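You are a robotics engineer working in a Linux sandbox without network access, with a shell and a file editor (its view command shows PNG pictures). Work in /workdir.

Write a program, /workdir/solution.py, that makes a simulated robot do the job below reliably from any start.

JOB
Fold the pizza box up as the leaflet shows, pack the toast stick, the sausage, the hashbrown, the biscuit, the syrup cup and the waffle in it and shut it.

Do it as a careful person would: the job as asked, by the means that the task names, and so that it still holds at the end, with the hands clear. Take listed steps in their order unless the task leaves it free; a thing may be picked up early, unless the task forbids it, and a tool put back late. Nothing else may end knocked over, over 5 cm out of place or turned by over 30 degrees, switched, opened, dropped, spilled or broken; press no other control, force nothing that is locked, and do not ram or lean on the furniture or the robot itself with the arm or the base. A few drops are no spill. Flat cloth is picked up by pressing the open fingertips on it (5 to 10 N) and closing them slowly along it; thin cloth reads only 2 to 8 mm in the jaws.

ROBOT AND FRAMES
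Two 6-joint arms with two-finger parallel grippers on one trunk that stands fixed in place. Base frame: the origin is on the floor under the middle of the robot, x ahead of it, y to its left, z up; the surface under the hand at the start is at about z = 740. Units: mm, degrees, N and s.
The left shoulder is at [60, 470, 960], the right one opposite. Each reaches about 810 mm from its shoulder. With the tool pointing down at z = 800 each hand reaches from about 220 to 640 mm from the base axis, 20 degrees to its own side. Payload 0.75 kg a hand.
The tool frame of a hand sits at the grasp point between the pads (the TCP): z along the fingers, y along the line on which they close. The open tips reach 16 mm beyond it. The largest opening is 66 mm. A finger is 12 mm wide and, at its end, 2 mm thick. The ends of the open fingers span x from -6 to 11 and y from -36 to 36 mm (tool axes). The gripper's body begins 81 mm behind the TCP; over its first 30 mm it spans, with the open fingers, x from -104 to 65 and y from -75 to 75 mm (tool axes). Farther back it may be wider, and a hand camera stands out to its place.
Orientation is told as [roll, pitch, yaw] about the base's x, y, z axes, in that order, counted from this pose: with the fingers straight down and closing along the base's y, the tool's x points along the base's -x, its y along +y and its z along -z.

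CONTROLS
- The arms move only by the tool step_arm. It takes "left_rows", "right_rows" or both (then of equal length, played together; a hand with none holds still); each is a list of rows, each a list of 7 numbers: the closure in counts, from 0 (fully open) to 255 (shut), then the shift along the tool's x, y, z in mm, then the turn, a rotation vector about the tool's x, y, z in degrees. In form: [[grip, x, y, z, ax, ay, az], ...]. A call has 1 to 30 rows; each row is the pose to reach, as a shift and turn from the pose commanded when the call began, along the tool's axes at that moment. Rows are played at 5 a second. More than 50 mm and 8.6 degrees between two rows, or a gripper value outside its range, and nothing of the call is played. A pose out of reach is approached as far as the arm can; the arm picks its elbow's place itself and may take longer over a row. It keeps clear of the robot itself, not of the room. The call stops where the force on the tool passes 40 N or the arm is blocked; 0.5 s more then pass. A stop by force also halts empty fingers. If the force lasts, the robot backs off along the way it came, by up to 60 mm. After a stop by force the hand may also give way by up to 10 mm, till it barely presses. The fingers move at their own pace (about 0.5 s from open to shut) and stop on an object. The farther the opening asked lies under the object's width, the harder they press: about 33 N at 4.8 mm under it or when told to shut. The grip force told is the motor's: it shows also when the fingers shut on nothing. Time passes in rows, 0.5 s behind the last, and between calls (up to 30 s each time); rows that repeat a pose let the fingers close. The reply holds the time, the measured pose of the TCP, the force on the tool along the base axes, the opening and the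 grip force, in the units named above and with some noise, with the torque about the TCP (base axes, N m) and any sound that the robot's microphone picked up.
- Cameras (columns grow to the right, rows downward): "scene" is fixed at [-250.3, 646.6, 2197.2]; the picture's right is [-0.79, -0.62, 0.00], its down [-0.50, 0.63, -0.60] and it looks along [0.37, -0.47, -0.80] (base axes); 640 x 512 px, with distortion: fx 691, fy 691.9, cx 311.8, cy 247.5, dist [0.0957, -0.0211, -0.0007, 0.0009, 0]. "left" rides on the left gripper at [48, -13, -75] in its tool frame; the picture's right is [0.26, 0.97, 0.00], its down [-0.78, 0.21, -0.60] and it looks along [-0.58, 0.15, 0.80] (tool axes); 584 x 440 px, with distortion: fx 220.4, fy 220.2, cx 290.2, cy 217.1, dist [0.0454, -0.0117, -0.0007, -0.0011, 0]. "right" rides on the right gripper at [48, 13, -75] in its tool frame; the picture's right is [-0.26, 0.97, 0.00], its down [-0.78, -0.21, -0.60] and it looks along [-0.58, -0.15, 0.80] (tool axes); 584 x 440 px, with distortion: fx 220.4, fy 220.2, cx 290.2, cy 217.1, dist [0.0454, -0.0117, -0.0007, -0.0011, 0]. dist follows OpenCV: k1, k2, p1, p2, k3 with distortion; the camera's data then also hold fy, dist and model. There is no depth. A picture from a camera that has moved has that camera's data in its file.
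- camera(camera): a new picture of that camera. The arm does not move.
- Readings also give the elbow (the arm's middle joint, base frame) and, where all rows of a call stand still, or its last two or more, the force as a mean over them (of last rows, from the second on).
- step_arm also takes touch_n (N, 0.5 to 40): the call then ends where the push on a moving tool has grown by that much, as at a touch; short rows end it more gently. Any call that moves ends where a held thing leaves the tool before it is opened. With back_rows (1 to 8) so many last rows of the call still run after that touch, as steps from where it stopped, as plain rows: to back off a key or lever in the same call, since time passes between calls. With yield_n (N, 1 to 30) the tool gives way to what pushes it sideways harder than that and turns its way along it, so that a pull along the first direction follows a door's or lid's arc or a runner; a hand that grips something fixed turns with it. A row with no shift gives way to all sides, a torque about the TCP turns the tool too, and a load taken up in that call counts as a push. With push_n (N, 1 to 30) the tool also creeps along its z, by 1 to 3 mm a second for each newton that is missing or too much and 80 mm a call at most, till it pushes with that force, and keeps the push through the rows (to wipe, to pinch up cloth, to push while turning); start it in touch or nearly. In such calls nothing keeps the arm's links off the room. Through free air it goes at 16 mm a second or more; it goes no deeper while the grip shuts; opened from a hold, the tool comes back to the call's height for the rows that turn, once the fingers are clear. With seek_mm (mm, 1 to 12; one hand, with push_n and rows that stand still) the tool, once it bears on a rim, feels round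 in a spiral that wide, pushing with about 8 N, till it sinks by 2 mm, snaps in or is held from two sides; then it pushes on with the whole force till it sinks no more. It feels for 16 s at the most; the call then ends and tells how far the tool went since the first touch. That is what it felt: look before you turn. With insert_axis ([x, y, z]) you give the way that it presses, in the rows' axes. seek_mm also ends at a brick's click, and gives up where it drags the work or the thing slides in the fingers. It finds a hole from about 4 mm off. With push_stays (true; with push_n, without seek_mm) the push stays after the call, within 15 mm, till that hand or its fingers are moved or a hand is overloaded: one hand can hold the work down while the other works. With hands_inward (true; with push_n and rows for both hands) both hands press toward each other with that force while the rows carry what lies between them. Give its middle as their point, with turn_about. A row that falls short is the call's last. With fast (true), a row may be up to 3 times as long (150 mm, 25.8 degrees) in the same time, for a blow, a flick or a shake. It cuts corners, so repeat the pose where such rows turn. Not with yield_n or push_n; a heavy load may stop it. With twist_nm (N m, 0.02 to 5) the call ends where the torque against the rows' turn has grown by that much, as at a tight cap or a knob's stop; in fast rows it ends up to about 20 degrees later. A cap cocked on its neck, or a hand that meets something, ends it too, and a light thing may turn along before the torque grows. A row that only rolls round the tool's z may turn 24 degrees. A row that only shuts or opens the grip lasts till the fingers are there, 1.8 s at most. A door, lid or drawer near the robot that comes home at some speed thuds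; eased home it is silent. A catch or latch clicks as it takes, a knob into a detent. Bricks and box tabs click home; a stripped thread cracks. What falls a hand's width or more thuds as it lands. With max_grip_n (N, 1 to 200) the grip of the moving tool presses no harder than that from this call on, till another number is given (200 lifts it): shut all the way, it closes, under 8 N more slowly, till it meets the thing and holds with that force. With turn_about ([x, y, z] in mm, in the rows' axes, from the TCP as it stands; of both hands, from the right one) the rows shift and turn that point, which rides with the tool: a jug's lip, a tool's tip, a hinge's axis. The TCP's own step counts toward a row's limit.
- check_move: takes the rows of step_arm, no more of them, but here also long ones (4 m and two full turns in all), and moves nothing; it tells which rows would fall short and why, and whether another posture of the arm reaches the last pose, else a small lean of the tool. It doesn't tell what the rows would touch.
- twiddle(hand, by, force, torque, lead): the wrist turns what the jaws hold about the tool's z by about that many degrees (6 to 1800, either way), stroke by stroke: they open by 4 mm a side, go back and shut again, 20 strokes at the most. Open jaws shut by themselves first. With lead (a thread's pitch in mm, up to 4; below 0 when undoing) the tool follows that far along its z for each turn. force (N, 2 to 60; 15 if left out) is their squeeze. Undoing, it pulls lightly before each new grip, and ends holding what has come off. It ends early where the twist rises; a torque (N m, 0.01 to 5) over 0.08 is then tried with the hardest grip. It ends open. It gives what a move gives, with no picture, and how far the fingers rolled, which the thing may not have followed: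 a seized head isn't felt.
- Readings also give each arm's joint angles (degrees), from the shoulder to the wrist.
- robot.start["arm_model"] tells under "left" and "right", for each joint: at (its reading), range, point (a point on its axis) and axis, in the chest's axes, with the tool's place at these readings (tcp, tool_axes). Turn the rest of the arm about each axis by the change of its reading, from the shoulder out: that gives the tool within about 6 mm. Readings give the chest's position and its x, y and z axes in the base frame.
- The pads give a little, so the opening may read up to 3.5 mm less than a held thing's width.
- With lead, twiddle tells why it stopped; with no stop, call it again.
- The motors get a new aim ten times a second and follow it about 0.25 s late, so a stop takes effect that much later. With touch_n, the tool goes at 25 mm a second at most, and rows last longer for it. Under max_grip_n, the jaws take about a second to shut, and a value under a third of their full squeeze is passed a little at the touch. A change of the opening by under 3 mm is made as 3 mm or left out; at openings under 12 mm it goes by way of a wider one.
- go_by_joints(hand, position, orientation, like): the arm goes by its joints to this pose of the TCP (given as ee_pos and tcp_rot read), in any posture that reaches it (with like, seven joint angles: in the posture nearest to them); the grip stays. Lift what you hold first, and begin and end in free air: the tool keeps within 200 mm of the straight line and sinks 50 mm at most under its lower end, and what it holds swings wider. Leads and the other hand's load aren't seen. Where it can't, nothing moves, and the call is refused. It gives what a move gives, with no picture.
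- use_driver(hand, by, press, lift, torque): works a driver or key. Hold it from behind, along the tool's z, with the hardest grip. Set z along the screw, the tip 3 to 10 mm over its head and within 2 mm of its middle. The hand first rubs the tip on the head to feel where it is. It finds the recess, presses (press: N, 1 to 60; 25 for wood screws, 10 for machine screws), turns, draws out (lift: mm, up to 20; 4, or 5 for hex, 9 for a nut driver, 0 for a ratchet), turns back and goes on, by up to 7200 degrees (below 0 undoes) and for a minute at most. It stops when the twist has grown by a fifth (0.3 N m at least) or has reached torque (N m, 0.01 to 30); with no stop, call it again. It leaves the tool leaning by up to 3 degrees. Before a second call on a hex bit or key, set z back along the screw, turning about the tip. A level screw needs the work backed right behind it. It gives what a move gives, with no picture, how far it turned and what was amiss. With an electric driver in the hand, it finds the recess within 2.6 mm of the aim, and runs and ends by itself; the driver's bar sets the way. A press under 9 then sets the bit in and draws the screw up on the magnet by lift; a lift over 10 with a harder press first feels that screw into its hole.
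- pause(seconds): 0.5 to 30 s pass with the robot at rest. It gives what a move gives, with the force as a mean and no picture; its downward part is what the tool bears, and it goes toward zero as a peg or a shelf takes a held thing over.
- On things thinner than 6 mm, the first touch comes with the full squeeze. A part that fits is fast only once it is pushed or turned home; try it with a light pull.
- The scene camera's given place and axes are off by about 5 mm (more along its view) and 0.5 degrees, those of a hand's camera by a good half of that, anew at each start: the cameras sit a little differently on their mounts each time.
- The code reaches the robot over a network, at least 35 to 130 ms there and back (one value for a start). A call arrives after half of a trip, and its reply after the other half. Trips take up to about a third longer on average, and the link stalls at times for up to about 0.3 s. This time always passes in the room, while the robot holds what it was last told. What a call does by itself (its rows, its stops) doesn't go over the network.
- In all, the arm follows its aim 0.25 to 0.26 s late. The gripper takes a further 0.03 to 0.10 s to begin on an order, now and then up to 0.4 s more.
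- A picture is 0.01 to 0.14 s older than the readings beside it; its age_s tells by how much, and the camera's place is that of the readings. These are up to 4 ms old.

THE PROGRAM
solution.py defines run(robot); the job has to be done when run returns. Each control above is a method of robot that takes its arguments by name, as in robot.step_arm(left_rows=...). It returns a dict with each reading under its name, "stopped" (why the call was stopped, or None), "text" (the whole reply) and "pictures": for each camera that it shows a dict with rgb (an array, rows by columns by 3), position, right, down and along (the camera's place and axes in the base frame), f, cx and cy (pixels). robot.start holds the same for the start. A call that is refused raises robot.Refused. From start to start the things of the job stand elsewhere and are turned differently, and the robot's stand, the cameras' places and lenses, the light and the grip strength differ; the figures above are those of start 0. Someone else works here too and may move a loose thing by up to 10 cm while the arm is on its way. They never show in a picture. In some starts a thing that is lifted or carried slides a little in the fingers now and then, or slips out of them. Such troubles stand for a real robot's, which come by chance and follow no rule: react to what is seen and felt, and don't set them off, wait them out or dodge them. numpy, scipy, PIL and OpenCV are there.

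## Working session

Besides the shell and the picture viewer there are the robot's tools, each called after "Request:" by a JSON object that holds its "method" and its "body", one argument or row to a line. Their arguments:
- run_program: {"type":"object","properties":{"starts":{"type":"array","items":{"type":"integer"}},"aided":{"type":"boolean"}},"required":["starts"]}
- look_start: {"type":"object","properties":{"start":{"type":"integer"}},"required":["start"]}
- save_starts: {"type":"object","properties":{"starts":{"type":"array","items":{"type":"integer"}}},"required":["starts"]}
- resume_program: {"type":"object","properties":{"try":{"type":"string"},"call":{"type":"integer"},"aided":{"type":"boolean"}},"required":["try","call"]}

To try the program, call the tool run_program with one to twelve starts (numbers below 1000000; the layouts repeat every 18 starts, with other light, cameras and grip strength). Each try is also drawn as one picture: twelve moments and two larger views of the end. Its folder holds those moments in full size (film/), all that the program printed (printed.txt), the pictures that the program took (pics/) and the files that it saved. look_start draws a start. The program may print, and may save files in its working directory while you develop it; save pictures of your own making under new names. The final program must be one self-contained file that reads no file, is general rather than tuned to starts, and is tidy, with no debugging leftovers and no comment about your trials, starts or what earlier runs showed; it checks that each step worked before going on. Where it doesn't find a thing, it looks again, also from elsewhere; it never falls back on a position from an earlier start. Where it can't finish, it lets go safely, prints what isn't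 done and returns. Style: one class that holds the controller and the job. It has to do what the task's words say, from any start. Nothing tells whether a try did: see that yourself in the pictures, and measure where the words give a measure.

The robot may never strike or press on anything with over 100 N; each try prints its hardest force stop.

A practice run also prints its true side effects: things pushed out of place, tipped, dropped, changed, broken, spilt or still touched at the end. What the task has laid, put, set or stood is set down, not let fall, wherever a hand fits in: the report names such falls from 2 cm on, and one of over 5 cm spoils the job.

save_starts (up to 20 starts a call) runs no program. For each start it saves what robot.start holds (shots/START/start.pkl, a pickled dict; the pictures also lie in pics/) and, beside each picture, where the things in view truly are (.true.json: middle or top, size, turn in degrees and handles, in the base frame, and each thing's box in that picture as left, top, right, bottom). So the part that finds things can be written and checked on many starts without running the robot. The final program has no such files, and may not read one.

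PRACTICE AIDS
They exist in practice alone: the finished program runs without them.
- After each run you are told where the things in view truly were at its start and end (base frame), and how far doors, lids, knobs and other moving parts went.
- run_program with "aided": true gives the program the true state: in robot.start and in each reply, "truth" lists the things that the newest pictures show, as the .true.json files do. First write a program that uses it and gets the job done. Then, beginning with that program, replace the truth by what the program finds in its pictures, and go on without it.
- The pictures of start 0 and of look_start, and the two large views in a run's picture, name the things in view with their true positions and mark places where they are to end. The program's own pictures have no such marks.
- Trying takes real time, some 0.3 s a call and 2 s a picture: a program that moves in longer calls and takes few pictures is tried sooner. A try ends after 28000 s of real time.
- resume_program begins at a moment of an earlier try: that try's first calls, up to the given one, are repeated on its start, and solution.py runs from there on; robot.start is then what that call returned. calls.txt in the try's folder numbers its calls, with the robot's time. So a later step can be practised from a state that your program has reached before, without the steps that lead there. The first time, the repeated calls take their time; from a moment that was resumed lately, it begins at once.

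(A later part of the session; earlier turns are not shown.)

```bash
cd /workdir; cat src/b_motion.py src/c_wplace.py
```

```text
class PizzaBoxJob:
    """The arms' controller, the estimator of arms and box, and the job."""

    def __init__(self, robot):
        self.robot = robot
        self.reading = robot.start
        self.state = np.zeros(STATE_SIZE)
        spread = np.full(STATE_SIZE, FIXED)
        for hand in HANDS:
            spread[JOINTS[hand]] = [0.7, 0.6, 0.6, 2.2, 2.2, 2.5]
            spread[MOUNT[hand]] = 0.35
        spread[SCENE] = [6, 6, 8, 0.5, 0.5, 0.5]
        self.covariance = np.diag(spread ** 2)
        self.camera_shift = {hand: np.zeros(3) for hand in HANDS}
        self.command = {}
        self.adrift = set()  # the hands whose commanded pose is known only roughly
        self.aim = {}
        self.trend = {hand: np.zeros(6) for hand in HANDS}
        self.trim = {hand: np.zeros(6) for hand in HANDS}
        self.effort = {hand: np.zeros(6) for hand in HANDS}
        self.width = {hand: OPEN for hand in HANDS}
        self.force = {hand: np.zeros(3) for hand in HANDS}
        self.load = {hand: np.zeros(3) for hand in HANDS}
        self.squeeze = 200.0
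        self.carrying = False
        self.clicks = 0
        self.table_felt = 0.0  # how much higher the left hand feels the table than it is thought to be
        self.squared = set()  # the side walls that a grip has set upright
        self.room = self.support = None
        self.gains = {}  # for each camera, its white balance
        self.wood = {}  # for each camera, the colour of the table
        self.things = {}  # for the board and each food: x, y, the height it lies at, and its turn

    # ------------------------------------------------------------------ the arms

    def call(self, control, **arguments):
        reply = getattr(self.robot, control)(**arguments)
        if "left_ee_pos" in reply:
            self.reading = reply
        self.clicks += reply["text"].count("click")
        return reply

    def read_pose(self, hand):
        tool = from_rpy(self.reading[hand + "_tcp_rot"])
        return vec(*self.reading[hand + "_ee_pos"]) + tool @ TIP, tool

    def read_joints(self, hand):
        rough = np.delete(vec(*self.reading[hand + "_joint angles"]), 2)
        fine = inverse(hand, *self.read_pose(hand), like=rough)
        return rough if fine is None else fine

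    def joints(self, hand):
        """The true joint angles, as far as they are known."""
        return self.read_joints(hand) + self.state[JOINTS[hand]]

    def pose(self, hand):
        return forward(hand, self.joints(hand))

    def leeway(self, hand, q):
        """How far each joint is from its limits; below zero for a pose that is out of reach."""
        if q is None:
            return -np.ones(6)
        read = q - self.state[JOINTS[hand]]
        return np.minimum(read - JOINT_LOW, JOINT_HIGH - read)

    def reaches(self, hand, tip, tool, margin=4.0):
        return self.leeway(hand, inverse(hand, tip, tool)).min() > margin

    def order(self, hand, tip, tool):
        """Commands a pose outright. Rows count from the commanded pose, and after a stop that is only about
        where each hand stands."""
        try:
            self.call("go_by_joints", hand=hand, position=list(map(float, tip - tool @ TIP)),
                      orientation=list(map(float, to_rpy(tool))))
            self.command[hand] = tip, tool
            self.adrift.discard(hand)
        except self.robot.Refused:
            self.command[hand] = self.read_pose(hand)
            self.adrift.add(hand)

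    def anchor(self, hand):
        self.aim[hand], self.force[hand], self.effort[hand] = self.joints(hand), np.zeros(3), np.zeros(6)
        self.order(hand, *self.read_pose(hand))

    def motor_pose(self, hand, q, force, trend):
        """The pose to command so that the soft joints, moving with that trend, are at q and exert the force."""
        elbow, wrist, tip, _, axes = links(hand, q)
        reach = np.hypot(*(wrist - SHOULDER[hand])[:2])
        sag = vec(0, 0.0024 * reach, 0.37, 0, 0, 0)
        friction = vec(0.15, 0.15 + 0.0014 * reach, 0.48, 0.2, 0.27, 0.17)
        pivots = np.array([SHOULDER[hand]] * 2 + [elbow] + [wrist] * 3)
        torque = np.cross(axes, tip - pivots) @ force / 1000
        lead = friction * trend - sag + torque / STIFFNESS + self.trim[hand] + self.effort[hand]
        return forward(hand, q - self.state[JOINTS[hand]] + lead)

    def play(self, tracks, trend=None):
        """Plays, for each hand, a list of (joint angles, opening, force), one entry a row.

        The lead that overcomes the joints' friction is taken back at the end: a joint that rests has none.
        """
        count = max(len(track) for track in tracks.values()) + 2
        poses = {}
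        for hand, track in tracks.items():
            poses[hand] = []
            for k, (q, width, force) in enumerate(track + track[-1:] * (count - len(track))):
                if k < len(track):
                    self.trend[hand] = np.clip((q - self.aim[hand]) / 0.04, -1, 1) if trend is None else trend
                self.aim[hand], self.width[hand], self.force[hand] = q, width, force
                poses[hand].append((*self.motor_pose(hand, q, force, self.trend[hand] * (k <= len(track))), width))
        rows = [{hand: poses[hand][i] for hand in tracks} for i in range(count)]
        while rows:
            batch, last = [], self.command
            while rows and len(batch) < 30:
                now = rows[0]
                parts = 1 + int(max(max(np.linalg.norm(now[h][0] - last[h][0]) / 47,
                                        np.linalg.norm(turn_of(last[h][1].T @ now[h][1])) / 8.4) for h in tracks))
                last = {h: (*self.between(last[h], now[h], 1 / parts), now[h][2]) for h in tracks}
                if any(np.linalg.norm(turn_of(self.command[h][1].T @ last[h][1])) > 150 for h in tracks):
                    break
                batch.append(last)
                rows = rows[parts == 1:]
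            rows = batch[self.send(batch):] + rows

    def send(self, batch):
        """Sends one call's rows; tells how many of them were played."""
        arguments = {}
        for hand in batch[0]:
            tip, tool = self.command[hand]
            arguments[hand + "_rows"] = [
                [float(np.clip(255 * (1 - width / OPEN), 0, 255)),
                 *map(float, (p - r @ TIP - tip + tool @ TIP) @ tool), *map(float, turn_of(tool.T @ r))]
                for p, r, width in (row[hand] for row in batch)]
        reply = self.call("step_arm", max_grip_n=self.squeeze, **arguments)
        stop, played = reply["stopped"] or "", len(batch)
        if "left the tool" in stop and not self.carrying:
            played = int(re.search(r"row (\d+)", stop).group(1))
        elif stop or "out of reach" in reply["text"]:
            for hand in HANDS:
                self.anchor(hand)
            raise Failed("the arm stopped short: " + (stop or "out of reach"))
        self.command.update({hand: pose[:2] for hand, pose in batch[played - 1].items()})
        if stop:
            for hand in HANDS:
                self.order(hand, *self.command[hand])
        return played

    @staticmethod
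    def between(a, b, share):
        return a[0] + (b[0] - a[0]) * share, a[1] @ turn(turn_of(a[1].T @ b[1]) * share)

    def track(self, hand, waypoints, speed, start=None, least=1):
        """Rows along straight lines through waypoints: (tip, tool[, opening[, force]])."""
        q, width, force = start or (self.aim[hand], self.width[hand], self.force[hand])
        here = forward(hand, q)
        rows = []
        for tip, tool, *rest in waypoints:
            new_width = rest[0] if rest and rest[0] is not None else width
            new_force = rest[1] if len(rest) > 1 else np.zeros(3)
            count = max(least, int(np.ceil(max(np.linalg.norm(tip - here[0]) / speed,
                                               np.linalg.norm(turn_of(here[1].T @ tool)) / 7.5))))
            for k in range(1, count + 1):
                q = inverse(hand, *self.between(here, (tip, tool), k / count), like=q)
                if self.leeway(hand, q).min() < 0:
                    raise Failed(f"the {hand} hand can't reach {np.round(tip)}")
                rows.append((q, width + (new_width - width) * k / count, force + (new_force - force) * k / count))
            here, width, force = (tip, tool), new_width, new_force
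        return rows

    def move(self, hand, *waypoints, speed=35.0):
        self.play({hand: self.track(hand, waypoints, speed)})

    def settle(self, hand, tolerance=1.2, tries=4):
        """In free air, trims the command till the tip rests where it was aimed."""
        for _ in range(tries):
            if np.linalg.norm(self.pose(hand)[0] - forward(hand, self.aim[hand])[0]) < tolerance:
                break
            error = self.aim[hand] - self.joints(hand)
            away = np.abs(error) > [0.05, 0.07, 0.08, 0.2, 0.15, 0.3]
            onward = away & (np.sign(error) * self.trend[hand] > 0.9)
            self.trim[hand] = np.clip(self.trim[hand] + error * np.where(onward, 0.9, 0.4 * away), -0.7, 0.7)
            self.play({hand: [(self.aim[hand], self.width[hand], self.force[hand])]}, np.sign(error) * away)

    def strive(self, hand):
        """Under a load, asks more of the joints that have given way; tells how far off the tip is."""
        limit = vec(3.5, 1.5, 1.2, 1.5, 1.0, 2.0)
        self.effort[hand] = np.clip(self.effort[hand] + 0.9 * (self.aim[hand] - self.joints(hand)), -limit, limit)
        return np.linalg.norm(self.pose(hand)[0] - forward(hand, self.aim[hand])[0])

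    def grip(self, hand, width, rows=1):
        self.play({hand: [(self.aim[hand], width, self.force[hand])] * rows})

    def strain(self, hand, poses, alone=False):
        """How awkward a series of poses is for the arm: near its limits, with the wrist straight, or close to the
        robot's frame or the other hand, which is parked for work done alone."""
        q, cost, other = None, 0.0, HANDS[hand == "left"]
        other = hull(*((PARKED[other], DOWN) if alone else self.pose(other)))
        for tip, tool, *_ in poses:
            q = inverse(hand, tip, tool, like=q)
            room = self.leeway(hand, q)
            if room.min() < 4:
                return np.inf
            balls = hull(tip, tool)
            gap = (np.linalg.norm(balls[:, None] - other, axis=2) - HULL[:, 3] - HULL[:, 3:]).min()
            cost = max(cost, excess(20 - room).sum() + 2 * excess(20 - abs(q[4])) + 2 * excess(20 - gap)
                       + excess(BEAM - (balls[:, 0] - HULL[:, 3]).min()))
        return cost + abs(inverse(hand, *poses[0][:2])[5] - self.aim[hand][5]) / 60

    def crossing(self, hand, start, goal, height, arch):
        """Joint angles from one posture to another, with the tip at least that high and in an arch above that."""
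        way = [forward(hand, start + (goal - start) * k / 20) for k in range(21)]
        count = 1 + int(arch / 25 + 20 * max(
            max(np.linalg.norm(b[0] - a[0]) / 42, np.linalg.norm(turn_of(a[1].T @ b[1])) / 7.5) for a, b in zip(way, way[1:])))
        path = []
        for share in np.linspace(0, 1, count + 1)[1:-1]:
            q = start + (goal - start) * share
            _, wrist, place, axes, _ = links(hand, q)
            lift = excess(height - place[2]) + arch * np.sqrt(np.sin(np.pi * share))
            radial = (wrist - SHOULDER[hand]) * [1, 1, 0]
            reach = np.sqrt(excess(max(np.linalg.norm(wrist - SHOULDER[hand]), 575) ** 2
                                   - (wrist[2] + lift - SHOULDER[hand][2]) ** 2))
            lifted = inverse(hand, place + Z * lift - unit(radial) * excess(np.linalg.norm(radial) - reach), axes, like=q)
            path.append(lifted if self.leeway(hand, lifted).min() > 0 else q)
        return path + [goal]

    def travel(self, hand, tip, tool, width=None, height=TABLE + 110):
        """Goes up to a height, over by the joints (in an arch where the lid is in the way) and straight down to a pose."""
        here, axes = forward(hand, self.aim[hand])
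        self.effort[hand] = np.zeros(6)
        if hand in self.adrift:
            self.order(hand, *self.command[hand])
        width = self.width[hand] if width is None else width
        rows = self.track(hand, [(here + Z * max(height - here[2], 0), axes)], 45) if here[2] < height - 5 else []
        start, opening = (rows[-1][0] if rows else self.aim[hand]), self.width[hand]
        above = tip + Z * max(height - tip[2], 0)
        goal = inverse(hand, above, tool)
        if self.leeway(hand, goal).min() < 0:
            raise Failed(f"the {hand} hand can't reach {np.round(tip)}")
        lid = self.solids(family("lid"))
        path = max((self.crossing(hand, start, goal, min(height, above[2]), arch)
                    for arch in ((0, 70, 140, 210) if self.state[FOLD["back"]] > 15 else (0,))),
                   key=lambda path: round(min(25, *(clearance(*arm_balls(hand, q, OPEN), lid) for q in path)) / 4))
        rows += [(q, opening + (width - opening) * (k + 1) / len(path), np.zeros(3)) for k, q in enumerate(path)]
        self.play({hand: rows + self.track(hand, [(tip, tool, width)], 30, start=rows[-1])})

    def regulate(self, hand, force, most=9.0):
        """Trims what is asked of the joints toward that force on the world; tells how much push is missing."""
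        miss = vec(*self.reading[hand + "_contact_force"]) + force
        miss[:2] -= np.clip(miss[:2], -1.5, 1.5)
        self.force[hand] = self.force[hand] + np.clip(miss * [0.5, 0.5, 0.8], -most, most)
        return -miss[2]

    def bear(self, hand, waypoints, force, speed=7.0, rows=14):
        """Goes through waypoints while the fingertips bear on the card, in the end with that force."""
        track = self.track(hand, waypoints, speed)
        rise = (force - self.load[hand]) / len(track)
        for k in range(0, len(track), rows):
            part = track[k:k + rows]
            self.play({hand: [(q, width, self.force[hand] + rise * (i + 1)) for i, (q, width, _) in enumerate(part)]})
            self.load[hand] = self.load[hand] + rise * len(part)
            self.regulate(hand, self.load[hand], 4.0)

    def press(self, hand, pose, push):
        """Comes down to a pose and presses till the force is there."""
        self.load[hand] = -Z * push
        track = self.track(hand, [pose], 6)
        self.play({hand: track + [(*track[-1][:2], -Z * push * share) for share in (0, 0.5, 1)]})
        for _ in range(6):
            if abs(self.regulate(hand, -Z * push)) < 3.5:
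                return
            self.grip(hand, self.width[hand])
        raise Failed(f"the {hand} hand finds nothing to press on")
    # ------------------------------------------------------------------ finding the box and moving it

    def look(self, camera="right", least=16):
        self.observe(self.shoot(camera), least)

    def angle(self, name):
        """A fold's angle; 0 while it is in doubt."""
        return self.state[FOLD[name]] * (self.covariance[FOLD[name], FOLD[name]] < 7 ** 2)

    def disturb(self, name, angle):
        """Notes that a panel is being worked on, and should end at about that angle."""
        self.assume(name, angle, 11)
        self.forget(BOX, [5, 5, 2])
        for other in CREASES:
            self.forget(FOLD[other], 3 * (self.state[FOLD[other]] > 20) * (name in family(other)))

    def park(self, hand):
        if np.linalg.norm(self.pose(hand)[0] - PARKED[hand]) > 30:
            self.travel(hand, PARKED[hand], DOWN, OPEN)

    def view(self, point, heading):
        """Brings the right hand near a point of the box's frame, with its camera turned about that way."""
        tip = self.at(*point)
        radial = (tip - SHOULDER["right"]) * [1, 1, 0]
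        tip += X * excess(BEAM + 115 - tip[0]) - unit(radial) * excess(np.linalg.norm(radial) - 520)
        tools = (turn(Z * (self.state[BOX][2] + heading + extra)) @ DOWN for extra in (0, 20, -20, 40, -40))
        tool = next((tool for tool in tools if self.reaches("right", tip, tool, 6)), DOWN)
        self.travel("right", tip, tool, OPEN)

    def relocate(self):
        """Finds the box anew. The right hand's camera has the first look while the lid lies flat."""
        flat = self.state[FOLD["back"]] < 15
        self.park("left")
        self.forget(BOX, [40, 40, 12])
        for camera in ("right", "scene")[::1 if flat else -1]:
            if camera == "scene":
                self.park("right")
            else:
                self.view((10, -80, 210 if flat else 260), 0)
            with suppress(Failed):
                return self.look(camera, least=55)
        raise Failed("the box can't be found")

    def best_place(self, costs, bother):
        """Among poses of the box, the one at which one of these ways of doing a step costs least.

        A cost is a function of `spot`, which tells where a point of the box lies in each pose; moving the box
        at all costs `bother`.
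        Returns the pose, the side wall by which to move the box there, and the best way's index.
        """
        walls = [side for side in SIDES if self.angle(side) > 66]
        steps = np.arange(-20, 21) * 12.0
        moves = np.stack(np.meshgrid(steps, steps, np.arange(-10, 11) * 6.0 if walls else [0.0]), -1).reshape(-1, 3)
        moving = moves.any(1)

        def spot(x, y, share=1.0):
            poses = self.state[BOX] + moves * share
            cos, sin = np.cos(np.radians(poses[:, 2])), np.sin(np.radians(poses[:, 2]))
            return poses[:, :2] + np.stack([cos * x - sin * y, sin * x + cos * y], -1)

        edges = self.local(self.edge_points(self.state, EDGE_PLACE))
        front, standing = max(edges[:, 1].max(), 104) + 2, edges[edges[:, 2] > 15][::6, :2]
        rim = np.concatenate([np.linspace(a, b, 8) for s in (1, -1) for a, b in (
            ((0, front), (s * 95, front)), ((s * 95, front), (s * 150, min(front - 45, 150))),
            ((s * 150, min(front - 45, 150)), (s * 150, -100)), ((s * 150, -100), (s * 136, -325)),
            ((s * 136, -325), (s * 40, -395)))])
        room, *midway = (np.min([on_map(self.room, spot(*point, share)) for point in rim], 0)
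                         for share in (1, 0.35, 0.7))
        tightest = np.min([room, *midway], 0)
        total = (3 * moving * excess(18 - room) + 30 * excess(min(room[~moving][0] - 3, 8) - tightest)
                 + 3 * excess(60 - np.minimum(*(on_map(self.support, spot(0, y)) for y in (0, -160))))
                 + excess(110 - np.min([spot(*point)[:, 0] for point in rim[::4]], 0))
                 + 3 * excess(BEAM - 15 - np.min([spot(*point)[:, 0] for point in [(0, 0), *standing]], 0))
                 + 1.5 * excess(np.abs(wrap(self.state[BOX][2] + moves[:, 2] + 8)) - 52)
                 + bother * moving + 0.04 * np.linalg.norm(moves * [1, 1, 3], axis=1))
        handles = np.array([self.upright_cost(spot(SIDES[side] * 99, -30), 90) + self.upright_cost(
            spot(SIDES[side] * 99, -30, 0), 90) for side in walls] or [0 * total])
        ways = np.array([cost(spot) for cost in costs])
        total += handles.min(0) * moving + ways.min(0)
        best = total.argmin()
        self.log("place", moves[best], round(total[best]), round(ways[:, best].min()), "now", round(total[~moving][0]), "room", round(room[best]))
        return self.state[BOX] + moves[best], walls and walls[handles[:, best].argmin()], ways[:, best].argmin()

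    @staticmethod
    def upright_cost(places, span):
        """The cost of working at these places with the right hand upright, when it is that wide."""
        reach = np.linalg.norm(places - SHOULDER["right"][:2], axis=-1)
        return 2 * (excess(BEAM + span - places[:, 0]) + excess(reach - 555) + excess(250 - reach))

    def crease_cost(self, name, along, spot):
        """The cost of raising a panel there. The arm is stiffest across its own plane, and a push
        within that plane changes the force on the pin."""
        _, point, axis, _ = PANELS[name]
        origin, axis, out = point + np.abs(axis[:2]) * along, axis[:2], np.cross(Z, axis)[:2]
        radial = spot(*origin) - SHOULDER["right"][:2]
        reach = np.linalg.norm(radial, axis=1)
        cosine = np.clip((radial * (spot(*origin + out) - spot(*origin))).sum(1) / reach, -1, 1)
        angle = np.degrees(np.arccos(cosine))
        margin = np.minimum(
            np.interp(angle, [0, 15, 30, 45, 105, 120, 135, 180], [450, 490, 525, 535, 500, 450, 410, 395]) - reach,
            reach - np.interp(angle, [0, 30, 60, 120, 180], [320, 260, 220, 230, 300]))
        nearest = np.min([spot(*origin + out * a + axis * b)[:, 0] for a, b in (
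            (105, 30), (105, -30), (25, 110), (25, -110), (-150, 60), (-150, -60))], 0)
        return (22000 * np.abs(cosine) / reach + 2 * excess(20 - margin) + 2 * excess(BEAM + 5 - nearest)
                + 3 * excess(20 - on_map(self.support, spot(*origin + out * 60))))

    def make_room(self, *costs):
        """Slides the box to where one of these ways of doing a step is easiest; tells which."""
        for count in range(4):
            goal, wall, way = self.best_place(costs, 16 + 14 * count)
            if count == 3 or np.array_equal(goal, self.state[BOX]):
                return way
            if wall:
                self.shift(wall, goal)
            else:
                self.drag(goal)
            self.relocate()

    def drag(self, goal):
        """Presses both fingertips on the middle of the flat blank and slides it to a place."""
        way = vec(*(goal - self.state[BOX])[:2], 0)
        start, tool = self.at(0, -85, CARD), self.tool(-Z, Y)
        self.travel("right", start + Z * 10, tool, OPEN)
        self.press("right", (start, tool, OPEN), 7)
        before = self.pose("right")[0]
        self.bear("right", [(start + way * 1.15, tool, OPEN)], unit(way) * 2.5 - Z * 7, speed=8, rows=7)
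        self.state[BOX][:2] += 0.87 * (self.pose("right")[0] - before)[:2]
        self.move("right", (self.pose("right")[0] + Z * 10, tool), speed=5)

    def shift(self, side, goal):
        """Takes a side wall between the fingers and slides the box to a pose."""
        start = self.state[BOX].copy()

        def pose(place, height, sense, width):
            axes = turn(Z * place[2])
            return (vec(*place[:2], TABLE + height) + axes @ vec(SIDES[side] * 99, -30, 0),
                    axes @ turn(Z * 90 * sense) @ DOWN, width)

        sense = min((1, -1), key=lambda sense: self.strain("right", [pose(p, 28, sense, 0) for p in (start, goal)]))
        self.travel("right", *pose(start, 28, sense, 50))
        self.squeeze = 200.0
        self.grip("right", 0, rows=2)
        if not 0.8 < self.opening() < 5:
            self.disturb(side, 60)
            raise Failed("the side wall isn't between the fingers")
        before = self.pose("right")
        count = 1 + int(abs(goal[2] - start[2]) / 4)
        self.move("right", *[pose(start + (goal - start) * k / count, 29, sense, 0) for k in range(1, count + 1)],
                  speed=16)
        after = self.pose("right")
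        yaw = turn_of(after[1] @ before[1].T)[2]
        self.state[BOX] = [*(after[0] + turn(Z * yaw) @ (self.at(0, 0, 0) - before[0]))[:2], start[2] + yaw]
        self.grip("right", 50, rows=2)
        self.squared.add(side)
        if self.angle(side) < 86:
            self.assume(side, 86, 2)
```

```bash
cd /workdir; cat lg2.sh lg3.sh; ls runs | tail -14; grep -nE 'RETRY|MARK|plan|gripped|lowered|seen|spotted' runs/078_start245/log.txt | tail -40 | cut -c1-220
```

```text
#!/bin/bash
# lg2.sh rundir from [to] [drop-pattern] [width]
grep -v '^ ' /workdir/runs/$1/log.txt | awk -F'[[ ]' -v a=${2:-0} -v b=${3:-9999} '$2>=a && $2<=b' | sed -E "s/ +/ /g; s/\[ /[/g; s/ \]/]/g; s/, 74[12],/,/; s/, 0\)/)/; s/the commanded pose.*//; s/^\[([0-9]+) [0-9]+s\]/\1/; s/, /,/g; s/ box / /; s/ (${4:-NBE|FBE|FW|NW|flap})=[0-9]+//g; s/ tip \[[^]]*\]//" | cut -c1-${5:-170}
grep -A40 Traceback /workdir/runs/$1/log.txt | grep -E 'line|Error|Failed' | tail -5 | cut -c1-150
#!/bin/bash
# lg3.sh run from to [grep]
./lg2.sh $1 $2 $3 'NBE|FBE|FW|NW|flap|back|lid|NFE|FFE|near|far' 400 | grep -vE 'feel|lift|NOTE.*held' | grep -E "${4:-.}" | sed -E 's/ err//; s/ gf / g/; s/ w / w/; s/front=/f/; s/top=/t/; s/inner=/i/; s/\.0\b//g; s/\. / /g; s/\.\]/]/g' | cut -c1-135
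077_start231
077_start233
078_start234
078_start235
078_start236
078_start238
078_start239
078_start240
078_start242
078_start243
078_start245
078_start247
078_start248
078_start249
2:[7 8s] MARK stage1 call 7
8:[18 30s] MARK stage2 call 18
35:[74 143s] MARK near call 74
63:[144 281s] MARK far call 144
64:[144 281s] MARK stage3 call 144
70:[160 316s] RETRY fold_easiest the arm stopped short: stopped in row 7 (right hand): the force on the tool passed its limit at 40 N (the readings are from after the stop); the commanded pose is now the measured one
76:[174 352s] MARK near_back_ear call 174
81:[185 392s] MARK far_front_ear call 185
86:[194 415s] MARK far_back_ear call 194
91:[206 457s] MARK near_front_ear call 206
92:[206 457s] MARK stage4 call 206
128:[293 617s] MARK inner call 293
139:[317 680s] MARK ready call 317
177:[374 768s] MARK clamped call 374
222:[408 850s] MARK stage5 call 408
251:[478 996s] MARK near_wing call 478
264:[511 1051s] RETRY fold_easiest the arm stopped short: stopped in row 5 (right hand): the force on the tool passed its limit at 40 N (the readings are from after the stop); the commanded pose is now the measured one
293:[582 1223s] MARK far_wing call 582
317:[636 1324s] MARK flap call 636
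318:[636 1324s] MARK stage6 call 636
331:[688 1491s] lowered tip [ -91.8 -163.4  143.2] err [-1.3 -0.3 -0.4] w 2.4 gf 14.7 F [ 2.7 -0.3  1.6] box (395, -148, 741, 3, 0) NFE=90 near=89 front=90 top=82 inner=97 lid=30 NW=91 FFE=90
335:[696 1512s] MARK stage7 call 696
343:[697 1512s] plan 67 toast stick left [180.  32.   0.] [ 0. 32.  0.] [-15.1  33.3   3. ]
345:[707 1541s] gripped toast stick tip [103.6 399.   17.8] err [-0.1 -0.9 -0.5] w 25.8 gf 3.7 F [-0.8  0.5  0.9] box (394, -147, 741, 3, 0) near=89 front=90 top=82 inner=97 flap=69 far=89
346:[716 1556s] lowered toast stick tip [-13.3  31.9  11.4] err [0.2 0.4 0.6] w 25.8 gf 3.5 F [ 1.4 -1.9 -0.7] box (393, -142, 741, 3, 0) near=89 front=90 top=82 inner=97 NBE=96 back=37 FBE=96 far=89
356:[726 1582s] plan 0 toast stick right [0. 0. 0.] [0. 0. 0.] [-52. -41.   3.]
358:[727 1589s] RETRY pack_next the arm stopped short: stopped in row 30 (right hand): the force on the tool passed its limit at 40 N (the readings are from after the stop) (hand on the other arm); the commanded pose is 
369:[741 1625s] plan 0 toast stick right [0. 0. 0.] [0. 0. 0.] [-52. -41.   3.]
370:[744 1634s] RETRY pack_next the arm stopped short: out of reach
372:[751 1644s] RETRY pack_next the arm stopped short: stopped in row 3 (left hand): the force on the tool passed its limit at 40 N (the readings are from after the stop); the commanded pose is now the measured one
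382:[762 1674s] plan 0 toast stick right [0. 0. 0.] [0. 0. 0.] [-52. -41.   3.]
383:[765 1683s] RETRY pack_next the arm stopped short: out of reach
384:[773 1697s] MARK end call 773
```

```bash
cd /workdir; cat src/z_dev.py
```

```text
import pickle, traceback, time
PEEK = True
np.set_printoptions(suppress=True, precision=1, linewidth=220)
NAMES = {"pizza box front wall": "front", "pizza box wall top": "top", "pizza box inner wall": "inner",
         "pizza box back wall": "back", "pizza box lid": "lid", "pizza box lid flap": "flap"}
for a_, b_ in (("left", "far"), ("right", "near")):
    NAMES.update({f"pizza box {a_} side": b_, f"pizza box {a_} front ear": b_ + " front ear",
                  f"pizza box {a_} back ear": b_ + " back ear", f"pizza box {a_} lid wing": b_ + " wing"})
SHORT = {n: "".join(w[0] for w in n.split()).upper() if " " in n else n for n in CREASES}


def overlay(job, picture, path):
    im = picture["rgb"].copy()
    k = 2
    im = cv2.resize(im, None, fx=k, fy=k, interpolation=cv2.INTER_CUBIC)
    eye, axes = job.camera_pose(picture)
    pts = job.edge_points(job.state, EDGE_PLACE + Z * 1.5)
    ah = (pts - eye) @ axes
    ok = (np.hypot(ah[:, 0], ah[:, 1]) < 1.9 * ah[:, 2]) & ~job.hidden(eye, pts, job.state)
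    for u in job.project(picture, pts)[ok]:
        if np.abs(u).max() < 2000:
            cv2.circle(im, tuple(np.round((u + .5) * k - .5).astype(int)), 1, (255, 0, 0), -1)
    cv2.imwrite(path, im[..., ::-1])


class Dev(PizzaBoxJob):
    def __init__(self, robot, resume=None):
        super().__init__(robot)
        self.calls, self.truth, self.shots = 0, {}, 0
        if resume:
            marks = [pickle.load(open(path, "rb")) for path in resume]
            self.__dict__.update(min(marks, key=lambda m: abs(m["reading"]["time_s"] - robot.start.get("time_s", 0))
                                     + np.abs(vec(*m["reading"]["right_ee_pos"]) - robot.start.get("right_ee_pos", 0)).sum()))
            self.reading = robot.start if "left_ee_pos" in robot.start else self.reading
        self.robot = robot
        self.take_truth(robot.start)
        self.logfile = open("log.txt", "w", buffering=1)

    def take_truth(self, reply):
        for t in reply.get("truth", []):
            self.truth[t["name"]] = dict(t, call=self.calls)

    def log(self, *a):
        print(f"[{self.calls} {self.reading['time_s']:.0f}s]", *a, file=self.logfile)

    def call(self, control, **arguments):
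        reply = super().call(control, **arguments)
        self.calls += 1
        self.take_truth(reply)
        if control == "step_arm":
            self.datafile = getattr(self, "datafile", None) or open("data.pkl", "wb")
            pickle.dump(({k: v for k, v in reply.items() if k.startswith(("left", "right", "time"))}, arguments, dict(self.command),
                         dict(self.aim), dict(self.force), dict(self.trend), self.state[:12].copy()), self.datafile); self.datafile.flush()
        extra = [l for l in reply["text"].split("\n") if not l.startswith(("left", "right", "chest", "time", "taken", "stops so far"))]
        if extra:
            self.log("NOTE", extra)
        return reply

    def shoot(self, name):
        picture = super().shoot(name)
        self.shots += 1
        self.last_picture = picture
        pickle.dump((picture, self.state.copy(), self.covariance.copy(), self.camera_shift, dict(self.truth), self.calls),
                    open(f"shot{self.calls:04d}.pkl", "wb"))
        return picture

    def mark(self, name):
        d = {k: v for k, v in self.__dict__.items() if k not in ("robot", "logfile", "datafile", "send", "hook", "last_picture", "outside_")}
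        pickle.dump(d, open(f"mark_{name}.pkl", "wb"))
        self.log("MARK", name, "call", self.calls)

    def hook(self, *a):
        pass

    def angles(self):
        return {NAMES[n]: t["now"] for n, t in self.truth.items() if n in NAMES and t["call"] == self.calls}

    def true_box(self):
        t = self.truth["pizza box"]
        return vec(*t["centre"][:2], wrap(t["yaw"] - 180))

    def tell(self, label, hand="right"):
        p, r = self.pose(hand)
        t = self.truth.get("pizza box")
        self.log(label, "tip", self.local(p), "err", self.local(p) - self.local(forward(hand, self.aim[hand])[0]),
                 "w", self.reading[hand + "_width"], "gf", self.reading[hand + "_gripper_force"],
                 "F", vec(*self.reading[hand + "_contact_force"]) @ turn(Z * self.state[BOX][2]),
                 "box", t and (*map(int, t["centre"]), int(wrap(t["yaw"] - 180)), t["tilt"]),
                 " ".join(f"{SHORT[n]}={a:.0f}" for n, a in self.angles().items() if abs(a) > 0.7))

    def peek(self, label, camera="right"):
        if PEEK and not self.angles():
            self.snap(camera, label.replace(" ", "_"))
        self.tell(label)

    def sync(self, camera="scene"):
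        """dev: take box pose and folds from the truth"""
        if camera: self.shoot(camera)
        a = self.angles()
        for n, v in a.items():
            self.state[FOLD[n]] = v
        s = self.state.copy(); s[BOX] = self.true_box()
        self.state[BOX] = s[BOX] + vec(0, -3, -0.6)
        self.log("sync", self.state[BOX], {SHORT[n]: round(v) for n, v in a.items() if abs(v) > 1})

    def observe(self, picture, *a, **k):
        if getattr(self, "cheat", False):
            for n, t in self.truth.items():
                if n in NAMES:
                    i = FOLD[NAMES[n]]
                    self.state[i] = t["now"]; self.covariance[i, :] = self.covariance[:, i] = 0; self.covariance[i, i] = 0.5
        return super().observe(picture, *a, **k)

    def seen(self, picture, fit):
        keep, self.state = self.state, fit.state
        overlay(self, picture, f"ov_{self.calls:04d}_look.png")
        sd = np.sqrt(np.diag(fit.covariance))
        self.log("look", picture["name"], f"{fit.right}/{fit.wrong}", "d", self.state[BOX] - self.true_box() if self.truth else self.state[BOX],
                 " ".join(f"{SHORT[n]}={self.state[FOLD[n]]:.0f}~{sd[FOLD[n]]:.0f}/{self.angles().get(n, np.nan):.0f}" for n in CREASES
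                          if sd[FOLD[n]] > 5 or np.sqrt(self.covariance[FOLD[n], FOLD[n]]) > 5 or abs(self.angles().get(n, self.state[FOLD[n]]) - self.state[FOLD[n]]) > 3))
        self.state = keep

    def spotted(self, name, picture, score, pose):
        t = self.truth.get(name)
        self.log("spot", name, picture["name"], f"{score:.2f}", "at", self.local(pose[:3]), int(wrap(pose[3] - self.state[BOX][2], 180)),
                 *(("err", pose[:2] - t["centre"][:2], round(pose[2] - t["foot_top_z"][0], 1), int(wrap(pose[3] - t["yaw"], symmetry(name))), "tilt", t["tilt"], "" if t["call"] == self.calls else "old") if t else ()))

    def snap(self, camera, name=None):
        picture = self.shoot(camera)
        keep = self.state.copy()
        for n, a in self.angles().items():
            self.state[FOLD[n]] = a
        overlay(self, picture, f"ov_{self.calls:04d}_{name or camera}.png")
        self.state = keep
        return picture


def run(robot):
    job = Dev(robot, RESUME)
    try:
        experiment(job)
    except Exception:
        job.log(traceback.format_exc())
        print(traceback.format_exc()[-120:])
    job.mark("end")


def slow(j, every=1):
    """dev: log every few rows"""
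    def send(batch, send=j.send):
        n = send(batch[:every])
        h = next(iter(batch[0]))
        p, r = j.pose(h); w = j.reading[h + "_width"]; t = j.truth["pizza box"]
        j.log("   row", j.local(p - r[:, 1] * w / 2), j.local(p + r[:, 1] * w / 2), "w", w, "cmd %.1f" % batch[n - 1][h][2], "gf", j.reading[h + "_gripper_force"],
              "F", vec(*j.reading[h + "_contact_force"]) @ turn(Z * j.state[BOX][2]), t["centre"], t["tilt"],
              " ".join(f"{SHORT[n]}={a:.0f}" for n, a in j.angles().items() if abs(a) > 0.7))
        return n
    j.send = send
```

```bash
cd /workdir; sed -n 335,384p runs/078_start245/log.txt | sed -E 's/ +/ /g; s/the commanded pose.*//' | cut -c1-175; tail -12 runs/078_start245/printed.txt 2>/dev/null | cut -c1-200; ls runs/078_start245 | grep -vE 'shot|ov_|mark' 
```

```text
[696 1512s] MARK stage7 call 696
[697 1512s] look scene 139/0 d [-6.7 -5.2 0.9] 
[697 1512s] spot toast stick scene 0.59 at [100.2 401.3 12. ] 2 err [-9. -1.] 0.0 2 tilt 0 
[697 1512s] spot sausage scene 0.54 at [108.6 340.6 12. ] 0 err [-8.5 -1. ] 0.0 4 tilt 0 
[697 1512s] spot hashbrown scene 0.74 at [140.7 260.7 12. ] 86 err [-8. 0.5] 0.0 0 tilt 0 
[697 1512s] spot biscuit scene 0.76 at [ 50.6 261.8 12. ] -3 err [-8. -1.5] 0.0 -2 tilt 0 
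[697 1512s] spot syrup cup scene 0.53 at [141.8 166.7 0. ] -3 err [-3.5 1.8] -12.0 -2 tilt 0 
[697 1512s] spot waffle scene 0.31 at [ 47.5 179.4 12. ] 5 err [-8.5 3. ] 0.0 4 tilt 0 
[697 1512s] plan 67 toast stick left [180. 32. 0.] [ 0. 32. 0.] [-15.1 33.3 3. ]
[700 1528s] spot toast stick left 0.46 at [101.3 400. 12. ] 0 err [-7.8 -2.2] 0.0 -1 tilt 0 
[707 1541s] gripped toast stick tip [103.6 399. 17.8] err [-0.1 -0.9 -0.5] w 25.8 gf 3.7 F [-0.8 0.5 0.9] box (394, -147, 741, 3, 0) near=89 front=90 top=82 inner=97 flap=69 f
[716 1556s] lowered toast stick tip [-13.3 31.9 11.4] err [0.2 0.4 0.6] w 25.8 gf 3.5 F [ 1.4 -1.9 -0.7] box (393, -142, 741, 3, 0) near=89 front=90 top=82 inner=97 NBE=96 bac
[720 1561s] spot toast stick left 0.55 at [-15.1 33.3 3. ] -48 err [-8. -2.] 0.0 0 tilt 0 
[723 1570s] look scene 103/0 d [-2.8 -9.4 -0.7] 
[723 1570s] spot toast stick scene 0.33 at [117.8 262.5 12. ] -89 err [119.5 235.5] 9.0 -42 tilt 0 
[723 1570s] spot sausage scene 0.54 at [ 95.9 340.9 12. ] -2 err [-8.5 -1. ] 0.0 1 tilt 0 
[723 1570s] spot hashbrown scene 0.75 at [130.3 262. 12. ] 87 err [-8. 0.5] 0.0 0 tilt 0 
[723 1570s] spot biscuit scene 0.76 at [ 40.2 260.5 12. ] -2 err [-8. -1.5] 0.0 -2 tilt 0 
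[723 1570s] spot syrup cup scene 0.55 at [131.6 166.8 12. ] -2 err [-6. 0.5] 0.0 -2 tilt 0 
[723 1570s] spot waffle scene 0.30 at [ 39.4 178. 12. ] 6 err [-8.5 3. ] 0.0 4 tilt 0 
[726 1582s] spot toast stick left 0.39 at [-18.7 33.3 3. ] -47 err [-7.8 1.1] 0.0 0 tilt 0 
[726 1582s] plan 0 toast stick right [0. 0. 0.] [0. 0. 0.] [-52. -41. 3.]
[727 1589s] NOTE ['stopped in row 30 (right hand): the force on the tool passed its limit at 40 N (the readings are from after the stop) (hand on the other arm); 
[727 1589s] RETRY pack_next the arm stopped short: stopped in row 30 (right hand): the force on the tool passed its limit at 40 N (the readings are from after the stop) (hand 
[729 1593s] NOTE ['stopped in row 7 (left hand): the arm was blocked; 
[737 1611s] look scene 103/0 d [-6.7 -5.4 0.1] 
[738 1611s] look scene 99/0 d [-6.7 -5.4 0.1] 
[738 1611s] spot toast stick scene 0.33 at [125.1 256.6 12. ] 89 err [119.5 235.5] 9.0 -42 tilt 0 
[738 1611s] spot sausage scene 0.54 at [104.3 335.3 12. ] -3 err [-8.5 -1. ] 0.0 1 tilt 0 
[738 1611s] spot hashbrown scene 0.75 at [137.6 255.9 12. ] 86 err [-8. 0.5] 0.0 0 tilt 0 
[738 1611s] spot biscuit scene 0.76 at [ 47.5 255.7 12. ] -3 err [-8. -1.5] 0.0 -2 tilt 0 
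[738 1611s] spot syrup cup scene 0.54 at [137.6 163.3 12. ] -3 err [-6. 3.] 0.0 -2 tilt 0 
[738 1611s] spot waffle scene 0.30 at [ 45.5 173.2 12. ] 2 err [-8.5 3. ] 0.0 1 tilt 0 
[741 1625s] spot toast stick left 0.38 at [-15.9 29.6 3. ] -48 err [-9.2 1.3] 0.0 0 tilt 0 
[741 1625s] plan 0 toast stick right [0. 0. 0.] [0. 0. 0.] [-52. -41. 3.]
[744 1634s] RETRY pack_next the arm stopped short: out of reach
[749 1642s] NOTE ['stopped in row 3 (left hand): the force on the tool passed its limit at 40 N (the readings are from after the stop); 
[751 1644s] RETRY pack_next the arm stopped short: stopped in row 3 (left hand): the force on the tool passed its limit at 40 N (the readings are from after the stop); 
[758 1662s] look scene 103/0 d [-6.7 -5.4 0.1] 
[759 1662s] look scene 102/0 d [-6.7 -5.4 0.1] 
[759 1662s] spot toast stick scene 0.33 at [125.2 256.5 12. ] 89 err [119.5 235.5] 9.0 -42 tilt 0 
[759 1662s] spot sausage scene 0.55 at [104.4 335.2 12. ] -3 err [-8.5 -1. ] 0.0 1 tilt 0 
[759 1662s] spot hashbrown scene 0.76 at [137.6 255.8 12. ] 86 err [-8. 0.5] 0.0 0 tilt 0 
[759 1662s] spot biscuit scene 0.76 at [ 47.5 255.7 12. ] -3 err [-8. -1.5] 0.0 -2 tilt 0 
[759 1662s] spot syrup cup scene 0.55 at [137.7 163.2 12. ] -3 err [-6. 3.] 0.0 -2 tilt 0 
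[759 1662s] spot waffle scene 0.30 at [ 45.6 173.2 12. ] 5 err [-8.5 3. ] 0.0 4 tilt 0 
[762 1674s] spot toast stick left 0.38 at [-15.9 29.7 3. ] -48 err [-9.2 1.4] 0.0 0 tilt 0 
[762 1674s] plan 0 toast stick right [0. 0. 0.] [0. 0. 0.] [-52. -41. 3.]
[765 1683s] RETRY pack_next the arm stopped short: out of reach
[773 1697s] MARK end call 773
Stopped because the arm stopped short: out of reach. Not done: packing the foods, shutting the lid.
calls.txt
data.pkl
film
film.png
log.txt
pics
printed.txt
solution.py
```

```bash
cd /workdir; grep -E 'RETRY|MARK stage7|plan|gripped|lowered [a-z]+ |NOTE|spot' runs/078_start247/log.txt | awk -F'[[ ]' '$2>=931' | sed -E 's/ +/ /g; s/the commanded pose.*//; s/ box .*//; s/tilt 0//' | cut -c1-150 | head -90
```

```text
[931 1833s] MARK stage7 call 931
[932 1833s] spot toast stick scene 0.65 at [220.6 116.7 12. ] 2 err [-3.5 0. ] 0.0 2  
[932 1833s] spot sausage scene 0.45 at [210.9 175.2 12. ] -3 err [-4. -1.5] 0.0 1  
[932 1833s] spot hashbrown scene 0.77 at [176.7 254.9 12. ] 86 err [-3.5 -2.5] 0.0 0  
[932 1833s] spot biscuit scene 0.67 at [265.2 252. 12. ] -18 err [-4.5 -4.5] 0.0 -2  
[932 1833s] spot syrup cup scene 0.68 at [179.5 351.4 12. ] -18 err [-3. -1.] 0.0 -2  
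[932 1833s] spot waffle scene 0.52 at [265.7 341.4 12. ] 0 err [-6. -2.5] 0.0 -2  
[932 1833s] plan 60 toast stick right [ 0. -32. 13.] [180. -32. 0.] [-52. -41. 3.]
[936 1850s] spot toast stick right 0.40 at [220.6 116.7 12. ] 2 err [-3.5 0. ] 0.0 2  
[943 1862s] gripped toast stick tip [221. 117. 22.1] err [-0.1 0.1 0.8] w 28.2 gf 3.8 F [-0.9 -0.8 1.2]
[953 1878s] lowered toast stick tip [-49.7 -41. 16.1] err [2.3 2.3 5.4] w 25.8 gf 3.1 F [-3. -1.2 16.2]
[957 1884s] spot toast stick right 0.40 at [-51.6 -39.8 3. ] 89 err [-6. -0.9] 0.0 2  
[960 1890s] spot sausage scene 0.49 at [373.7 100.9 12. ] -29 err [-4. -1.5] 0.0 1  
[960 1890s] spot hashbrown scene 0.78 at [377.8 187.6 12. ] 60 err [-3.5 -2.5] 0.0 0  
[960 1890s] spot biscuit scene 0.69 at [456.1 146.2 12. ] -44 err [-4.5 -4.5] 0.0 -2  
[960 1890s] spot syrup cup scene 0.67 at [422.6 273.1 12. ] -44 err [-3. -1.] 0.0 -2  
[960 1890s] spot waffle scene 0.51 at [495.7 226.3 12. ] -20 err [-6. -2.5] 0.0 4  
[960 1890s] plan 60 sausage left [ 0. -22. 0.] [180. -22. 0.] [180.3 153.2 0. ]
[962 1902s] spot sausage left 0.42 at [374.5 101.8 12. ] -29 err [-4. -0.2] 0.0 1  
[967 1912s] gripped sausage tip [375.9 99.8 19.9] err [-0.2 -1.2 2.3] w 19.5 gf 5.1 F [ 0.1 1.1 -0.2]
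[977 1929s] lowered sausage tip [178.6 150.8 8.2] err [-0.4 -1.1 1.1] w 19.5 gf 5.2 F [-0.5 -0.4 0. ]
[981 1934s] spot sausage left 0.34 at [172.2 157.5 0. ] 45 err [-13.8 -2.5] 0.0 0  
[983 1941s] spot sausage scene 0.59 at [182. 153.3 0. ] 42 err [-3.8 1.2] 0.0 -3  
[983 1941s] spot hashbrown scene 0.78 at [377.8 187.7 12. ] 60 err [-3.5 -2.5] 0.0 0  
[983 1941s] spot biscuit scene 0.68 at [456.2 146.3 12. ] -44 err [-4.5 -4.5] 0.0 -2  
[983 1941s] spot syrup cup scene 0.67 at [422.6 273.1 12. ] -44 err [-3. -1.] 0.0 -2  
[983 1941s] spot waffle scene 0.50 at [497.5 224.6 12. ] -26 err [-3.5 -2.5] 0.0 -2  
[983 1941s] plan 2 sausage right [0. 0. 0.] [0. 0. 0.] [-12. -49. 3.]
[987 1954s] spot sausage right 0.51 at [180.2 156. 0. ] 43 err [-2.5 0. ] 0.0 -3  
[996 1969s] gripped sausage tip [182.2 156.2 6. ] err [2. 0.2 2. ] w 19.5 gf 4.5 F [ 1.8 0.6 -0.6]
[1003 1980s] lowered sausage tip [-11.8 -49.1 8.6] err [ 0.2 -0.1 0.1] w 19.5 gf 3.9 F [-1.4 0.5 1.9]
[1007 1986s] spot sausage right 0.53 at [ -9.3 -49.8 3. ] -88 err [-4.8 2.3] 0.0 2  
[1009 1992s] spot hashbrown scene 0.77 at [377. 192. 12.] 60 err [-3.5 -2.5] 0.0 0  
[1009 1992s] spot biscuit scene 0.69 at [455.4 150.8 12. ] -44 err [-4.5 -4.5] 0.0 -2  
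[1009 1992s] spot syrup cup scene 0.67 at [421.6 277.6 12. ] -44 err [-3. -1.] 0.0 -2  
[1009 1992s] spot waffle scene 0.51 at [496.6 229.3 12. ] -20 err [-3.5 -2.5] 0.0 4  
[1009 1992s] plan 52 hashbrown left [180. 0. 0.] [180. 0. 0.] [222. 157.8 0. ]
[1011 2001s] spot hashbrown left 0.61 at [377. 193.8 12. ] 60 err [-4.8 -1.2] 0.0 0  
[1016 2011s] gripped hashbrown tip [376.6 193.8 15.3] err [-0.4 0. -0.7] w 46.8 gf 3.3 F [-1.4 1. -0.8]
[1024 2024s] lowered hashbrown tip [221.4 158.4 5.3] err [-0.5 0.7 -0.2] w 46.8 gf 2.9 F [-0.5 -4.8 -1.8]
[1028 2029s] spot hashbrown left 0.65 at [221.9 161.3 0. ] 45 err [-5.5 0.5] 0.0 0  
[1030 2036s] spot hashbrown scene 0.81 at [221.4 158. 0. ] 45 err [-3. -2.] 0.0 0  
[1030 2036s] spot biscuit scene 0.67 at [454.9 151.3 12. ] -44 err [-4.5 -4.5] 0.0 -2  
[1030 2036s] spot syrup cup scene 0.67 at [420.9 278. 12. ] -44 err [-3. -1.] 0.0 -2  
[1030 2036s] spot waffle scene 0.51 at [494.2 231.5 12. ] -20 err [-6. -2.5] 0.0 4  
[1030 2036s] plan 6 hashbrown right [0. 0. 0.] [0. 0. 0.] [ 43. -51. 3.]
[1034 2049s] spot hashbrown right 0.57 at [220.6 159.1 0. ] 46 err [-3. -0.8] 0.0 0  
[1042 2062s] gripped hashbrown tip [219.7 159.2 3.3] err [-1. 0.1 -0.7] w 46.5 gf 3.3 F [-0.9 0.5 0.2]
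[1047 2072s] lowered hashbrown tip [ 43.2 -50.5 8.8] err [0.2 0.5 0.3] w 46.8 gf 3.2 F [-1.2 -0.7 -0.4]
[1051 2077s] spot hashbrown right 0.66 at [ 46.3 -42.1 3. ] 88 err [-8.8 6.4] 1.0 -2 tilt 16 
[1053 2084s] spot biscuit scene 0.69 at [455.3 151. 12. ] -44 err [-4.5 -4.5] 0.0 -2  
[1053 2084s] spot syrup cup scene 0.69 at [421.5 277.7 12. ] -44 err [-3. -1.] 0.0 -2  
[1053 2084s] spot waffle scene 0.51 at [494.7 231.2 12. ] -26 err [-6. -2.5] 0.0 -2  
[1053 2084s] plan 59 biscuit left [315. -12. 0.] [270. -12. 0.] [200.3 178.7 0. ]
[1055 2096s] spot biscuit left 0.65 at [457.1 152.8 12. ] -44 err [-4.5 -2. ] 0.0 -2  
[1063 2109s] gripped biscuit tip [456.9 152.2 17.2] err [-0.2 1. 0.3] w 48.9 gf 3.8 F [ 0.3 -1. -0.1]
[1071 2122s] lowered biscuit tip [199.3 178.7 6.3] err [ 0.1 1. -0. ] w 48.9 gf 4.5 F [ 0.5 1.1 -0.8]
[1075 2127s] spot biscuit left 0.57 at [199.4 177.8 0. ] -44 err [-4. -2.2] 0.0 -2  
[1077 2134s] spot biscuit scene 0.77 at [200.1 177.1 0. ] -44 err [-2.8 -2.2] 0.0 -2  
[1077 2134s] spot syrup cup scene 0.67 at [421.2 278. 12. ] -44 err [-3. -1.] 0.0 -2  
[1077 2134s] spot waffle scene 0.51 at [494.5 228. 12. ] -20 err [-3.5 -5. ] 0.0 4  
[1077 2134s] plan 11 biscuit right [210. 12. 0.] [225. 12. 0.] [-53. 53. 3.]
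[1082 2150s] spot biscuit right 0.56 at [201. 179.8 0. ] -44 err [-4. 0.2] 0.0 -2  
[1088 2160s] gripped biscuit tip [202.3 177.3 5.4] err [-0.2 -2.2 0.6] w 48.9 gf 4.5 F [3.2 0.7 0.1]
[1098 2179s] lowered biscuit tip [-54.1 54.1 10.1] err [-0.1 0.1 0.8] w 48.9 gf 5.1 F [-0.4 0.3 0.8]
[1102 2185s] spot biscuit right 0.71 at [-50.3 52.2 3. ] -44 err [-4.9 -1.2] 0.0 0  
[1104 2189s] spot syrup cup scene 0.66 at [421.3 278. 12. ] -44 err [-3. -1.] 0.0 -2  
[1104 2189s] spot waffle scene 0.51 at [494.6 228. 12. ] -20 err [-3.5 -5. ] 0.0 4  
[1104 2189s] plan 47 syrup cup left [285. 0. 0.] [255. 0. 0.] [200.2 178.9 0. ]
[1106 2199s] spot syrup cup left 0.68 at [420.4 278.9 12. ] -44 err [-4.2 -1. ] 0.0 -2  
[1113 2211s] gripped syrup cup tip [418.9 278. 16.7] err [-1.5 -0.9 0.7] w 42.9 gf 4.8 F [ 0.4 -1.5 -0.2]
[1118 2221s] lowered syrup cup tip [200.5 179.8 6.2] err [0.3 0.9 0.7] w 42.9 gf 4.2 F [ 1. 2.8 -0.7]
[1122 2226s] spot syrup cup left 0.59 at [200.1 180.7 0. ] -44 err [-6.2 -1.8] 0.0 -3  
[1124 2233s] spot syrup cup scene 0.52 at [202.8 178.1 0. ] -44 err [-2.5 -1.8] 0.0 -3  
[1124 2233s] spot waffle scene 0.51 at [492.8 229.8 12. ] -20 err [-6. -5.] 0.0 4  
[1124 2233s] plan 4 syrup cup right [120. 0. 0.] [15. 0. 0.] [-6. 23. 3.]
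[1128 2244s] spot syrup cup right 0.46 at [202.5 179.9 0. ] -43 err [-3.8 0.8] 0.0 -3  
[1135 2257s] gripped syrup cup tip [202.9 180.1 4.5] err [0.4 0.2 0.5] w 42.9 gf 2.5 F [1.4 1.2 0. ]
[1141 2268s] lowered syrup cup tip [-5.3 23. 8.6] err [0.7 0. 0.1] w 42.9 gf 2.9 F [-0.4 0.1 -0.4]
[1145 2273s] spot syrup cup right 0.60 at [-2.5 23.1 3. ] -43 err [-4.1 0.7] 0.0 -1  
[1147 2279s] spot waffle scene 0.51 at [494.3 228.4 12. ] -20 err [-3.5 -5. ] 0.0 4  
[1147 2279s] plan 61 waffle left [270. 0. 0.] [270. 0. 0.] [199.9 179.1 0. ]
[1149 2287s] spot waffle left 0.42 at [496.8 232.9 12. ] -23 err [-4.8 0. ] 0.0 1  
[1155 2297s] gripped waffle tip [495.9 233.8 14.1] err [-1. 0.9 -1.9] w 48.3 gf 2.1 F [ 0.1 -0.2 0.1]
[1165 2314s] lowered waffle tip [199.2 177.7 8. ] err [-0.7 -1.4 2.5] w 48.3 gf 2.5 F [ 0.6 4.7 -0.7]
[1169 2319s] spot waffle left 0.36 at [198.1 179.1 0. ] -41 err [-6.2 0.8] 0.0 3  
[1171 2326s] spot waffle scene 0.44 at [199.1 178.2 0. ] -41 err [-5. 0.8] 0.0 3  
[1171 2326s] plan 17 waffle right [180. 0. 0.] [270. 0. 0.] [51. 40. 3.]
[1175 2339s] spot waffle right 0.42 at [200.9 176.5 0. ] 42 err [-2.5 0.8] 0.0 -3  
[1180 2348s] gripped waffle tip [201.2 176. 3.4] err [ 0.3 -0.5 -0.6] w 48.9 gf 2.5 F [-0.1 -0.6 0.4]
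```

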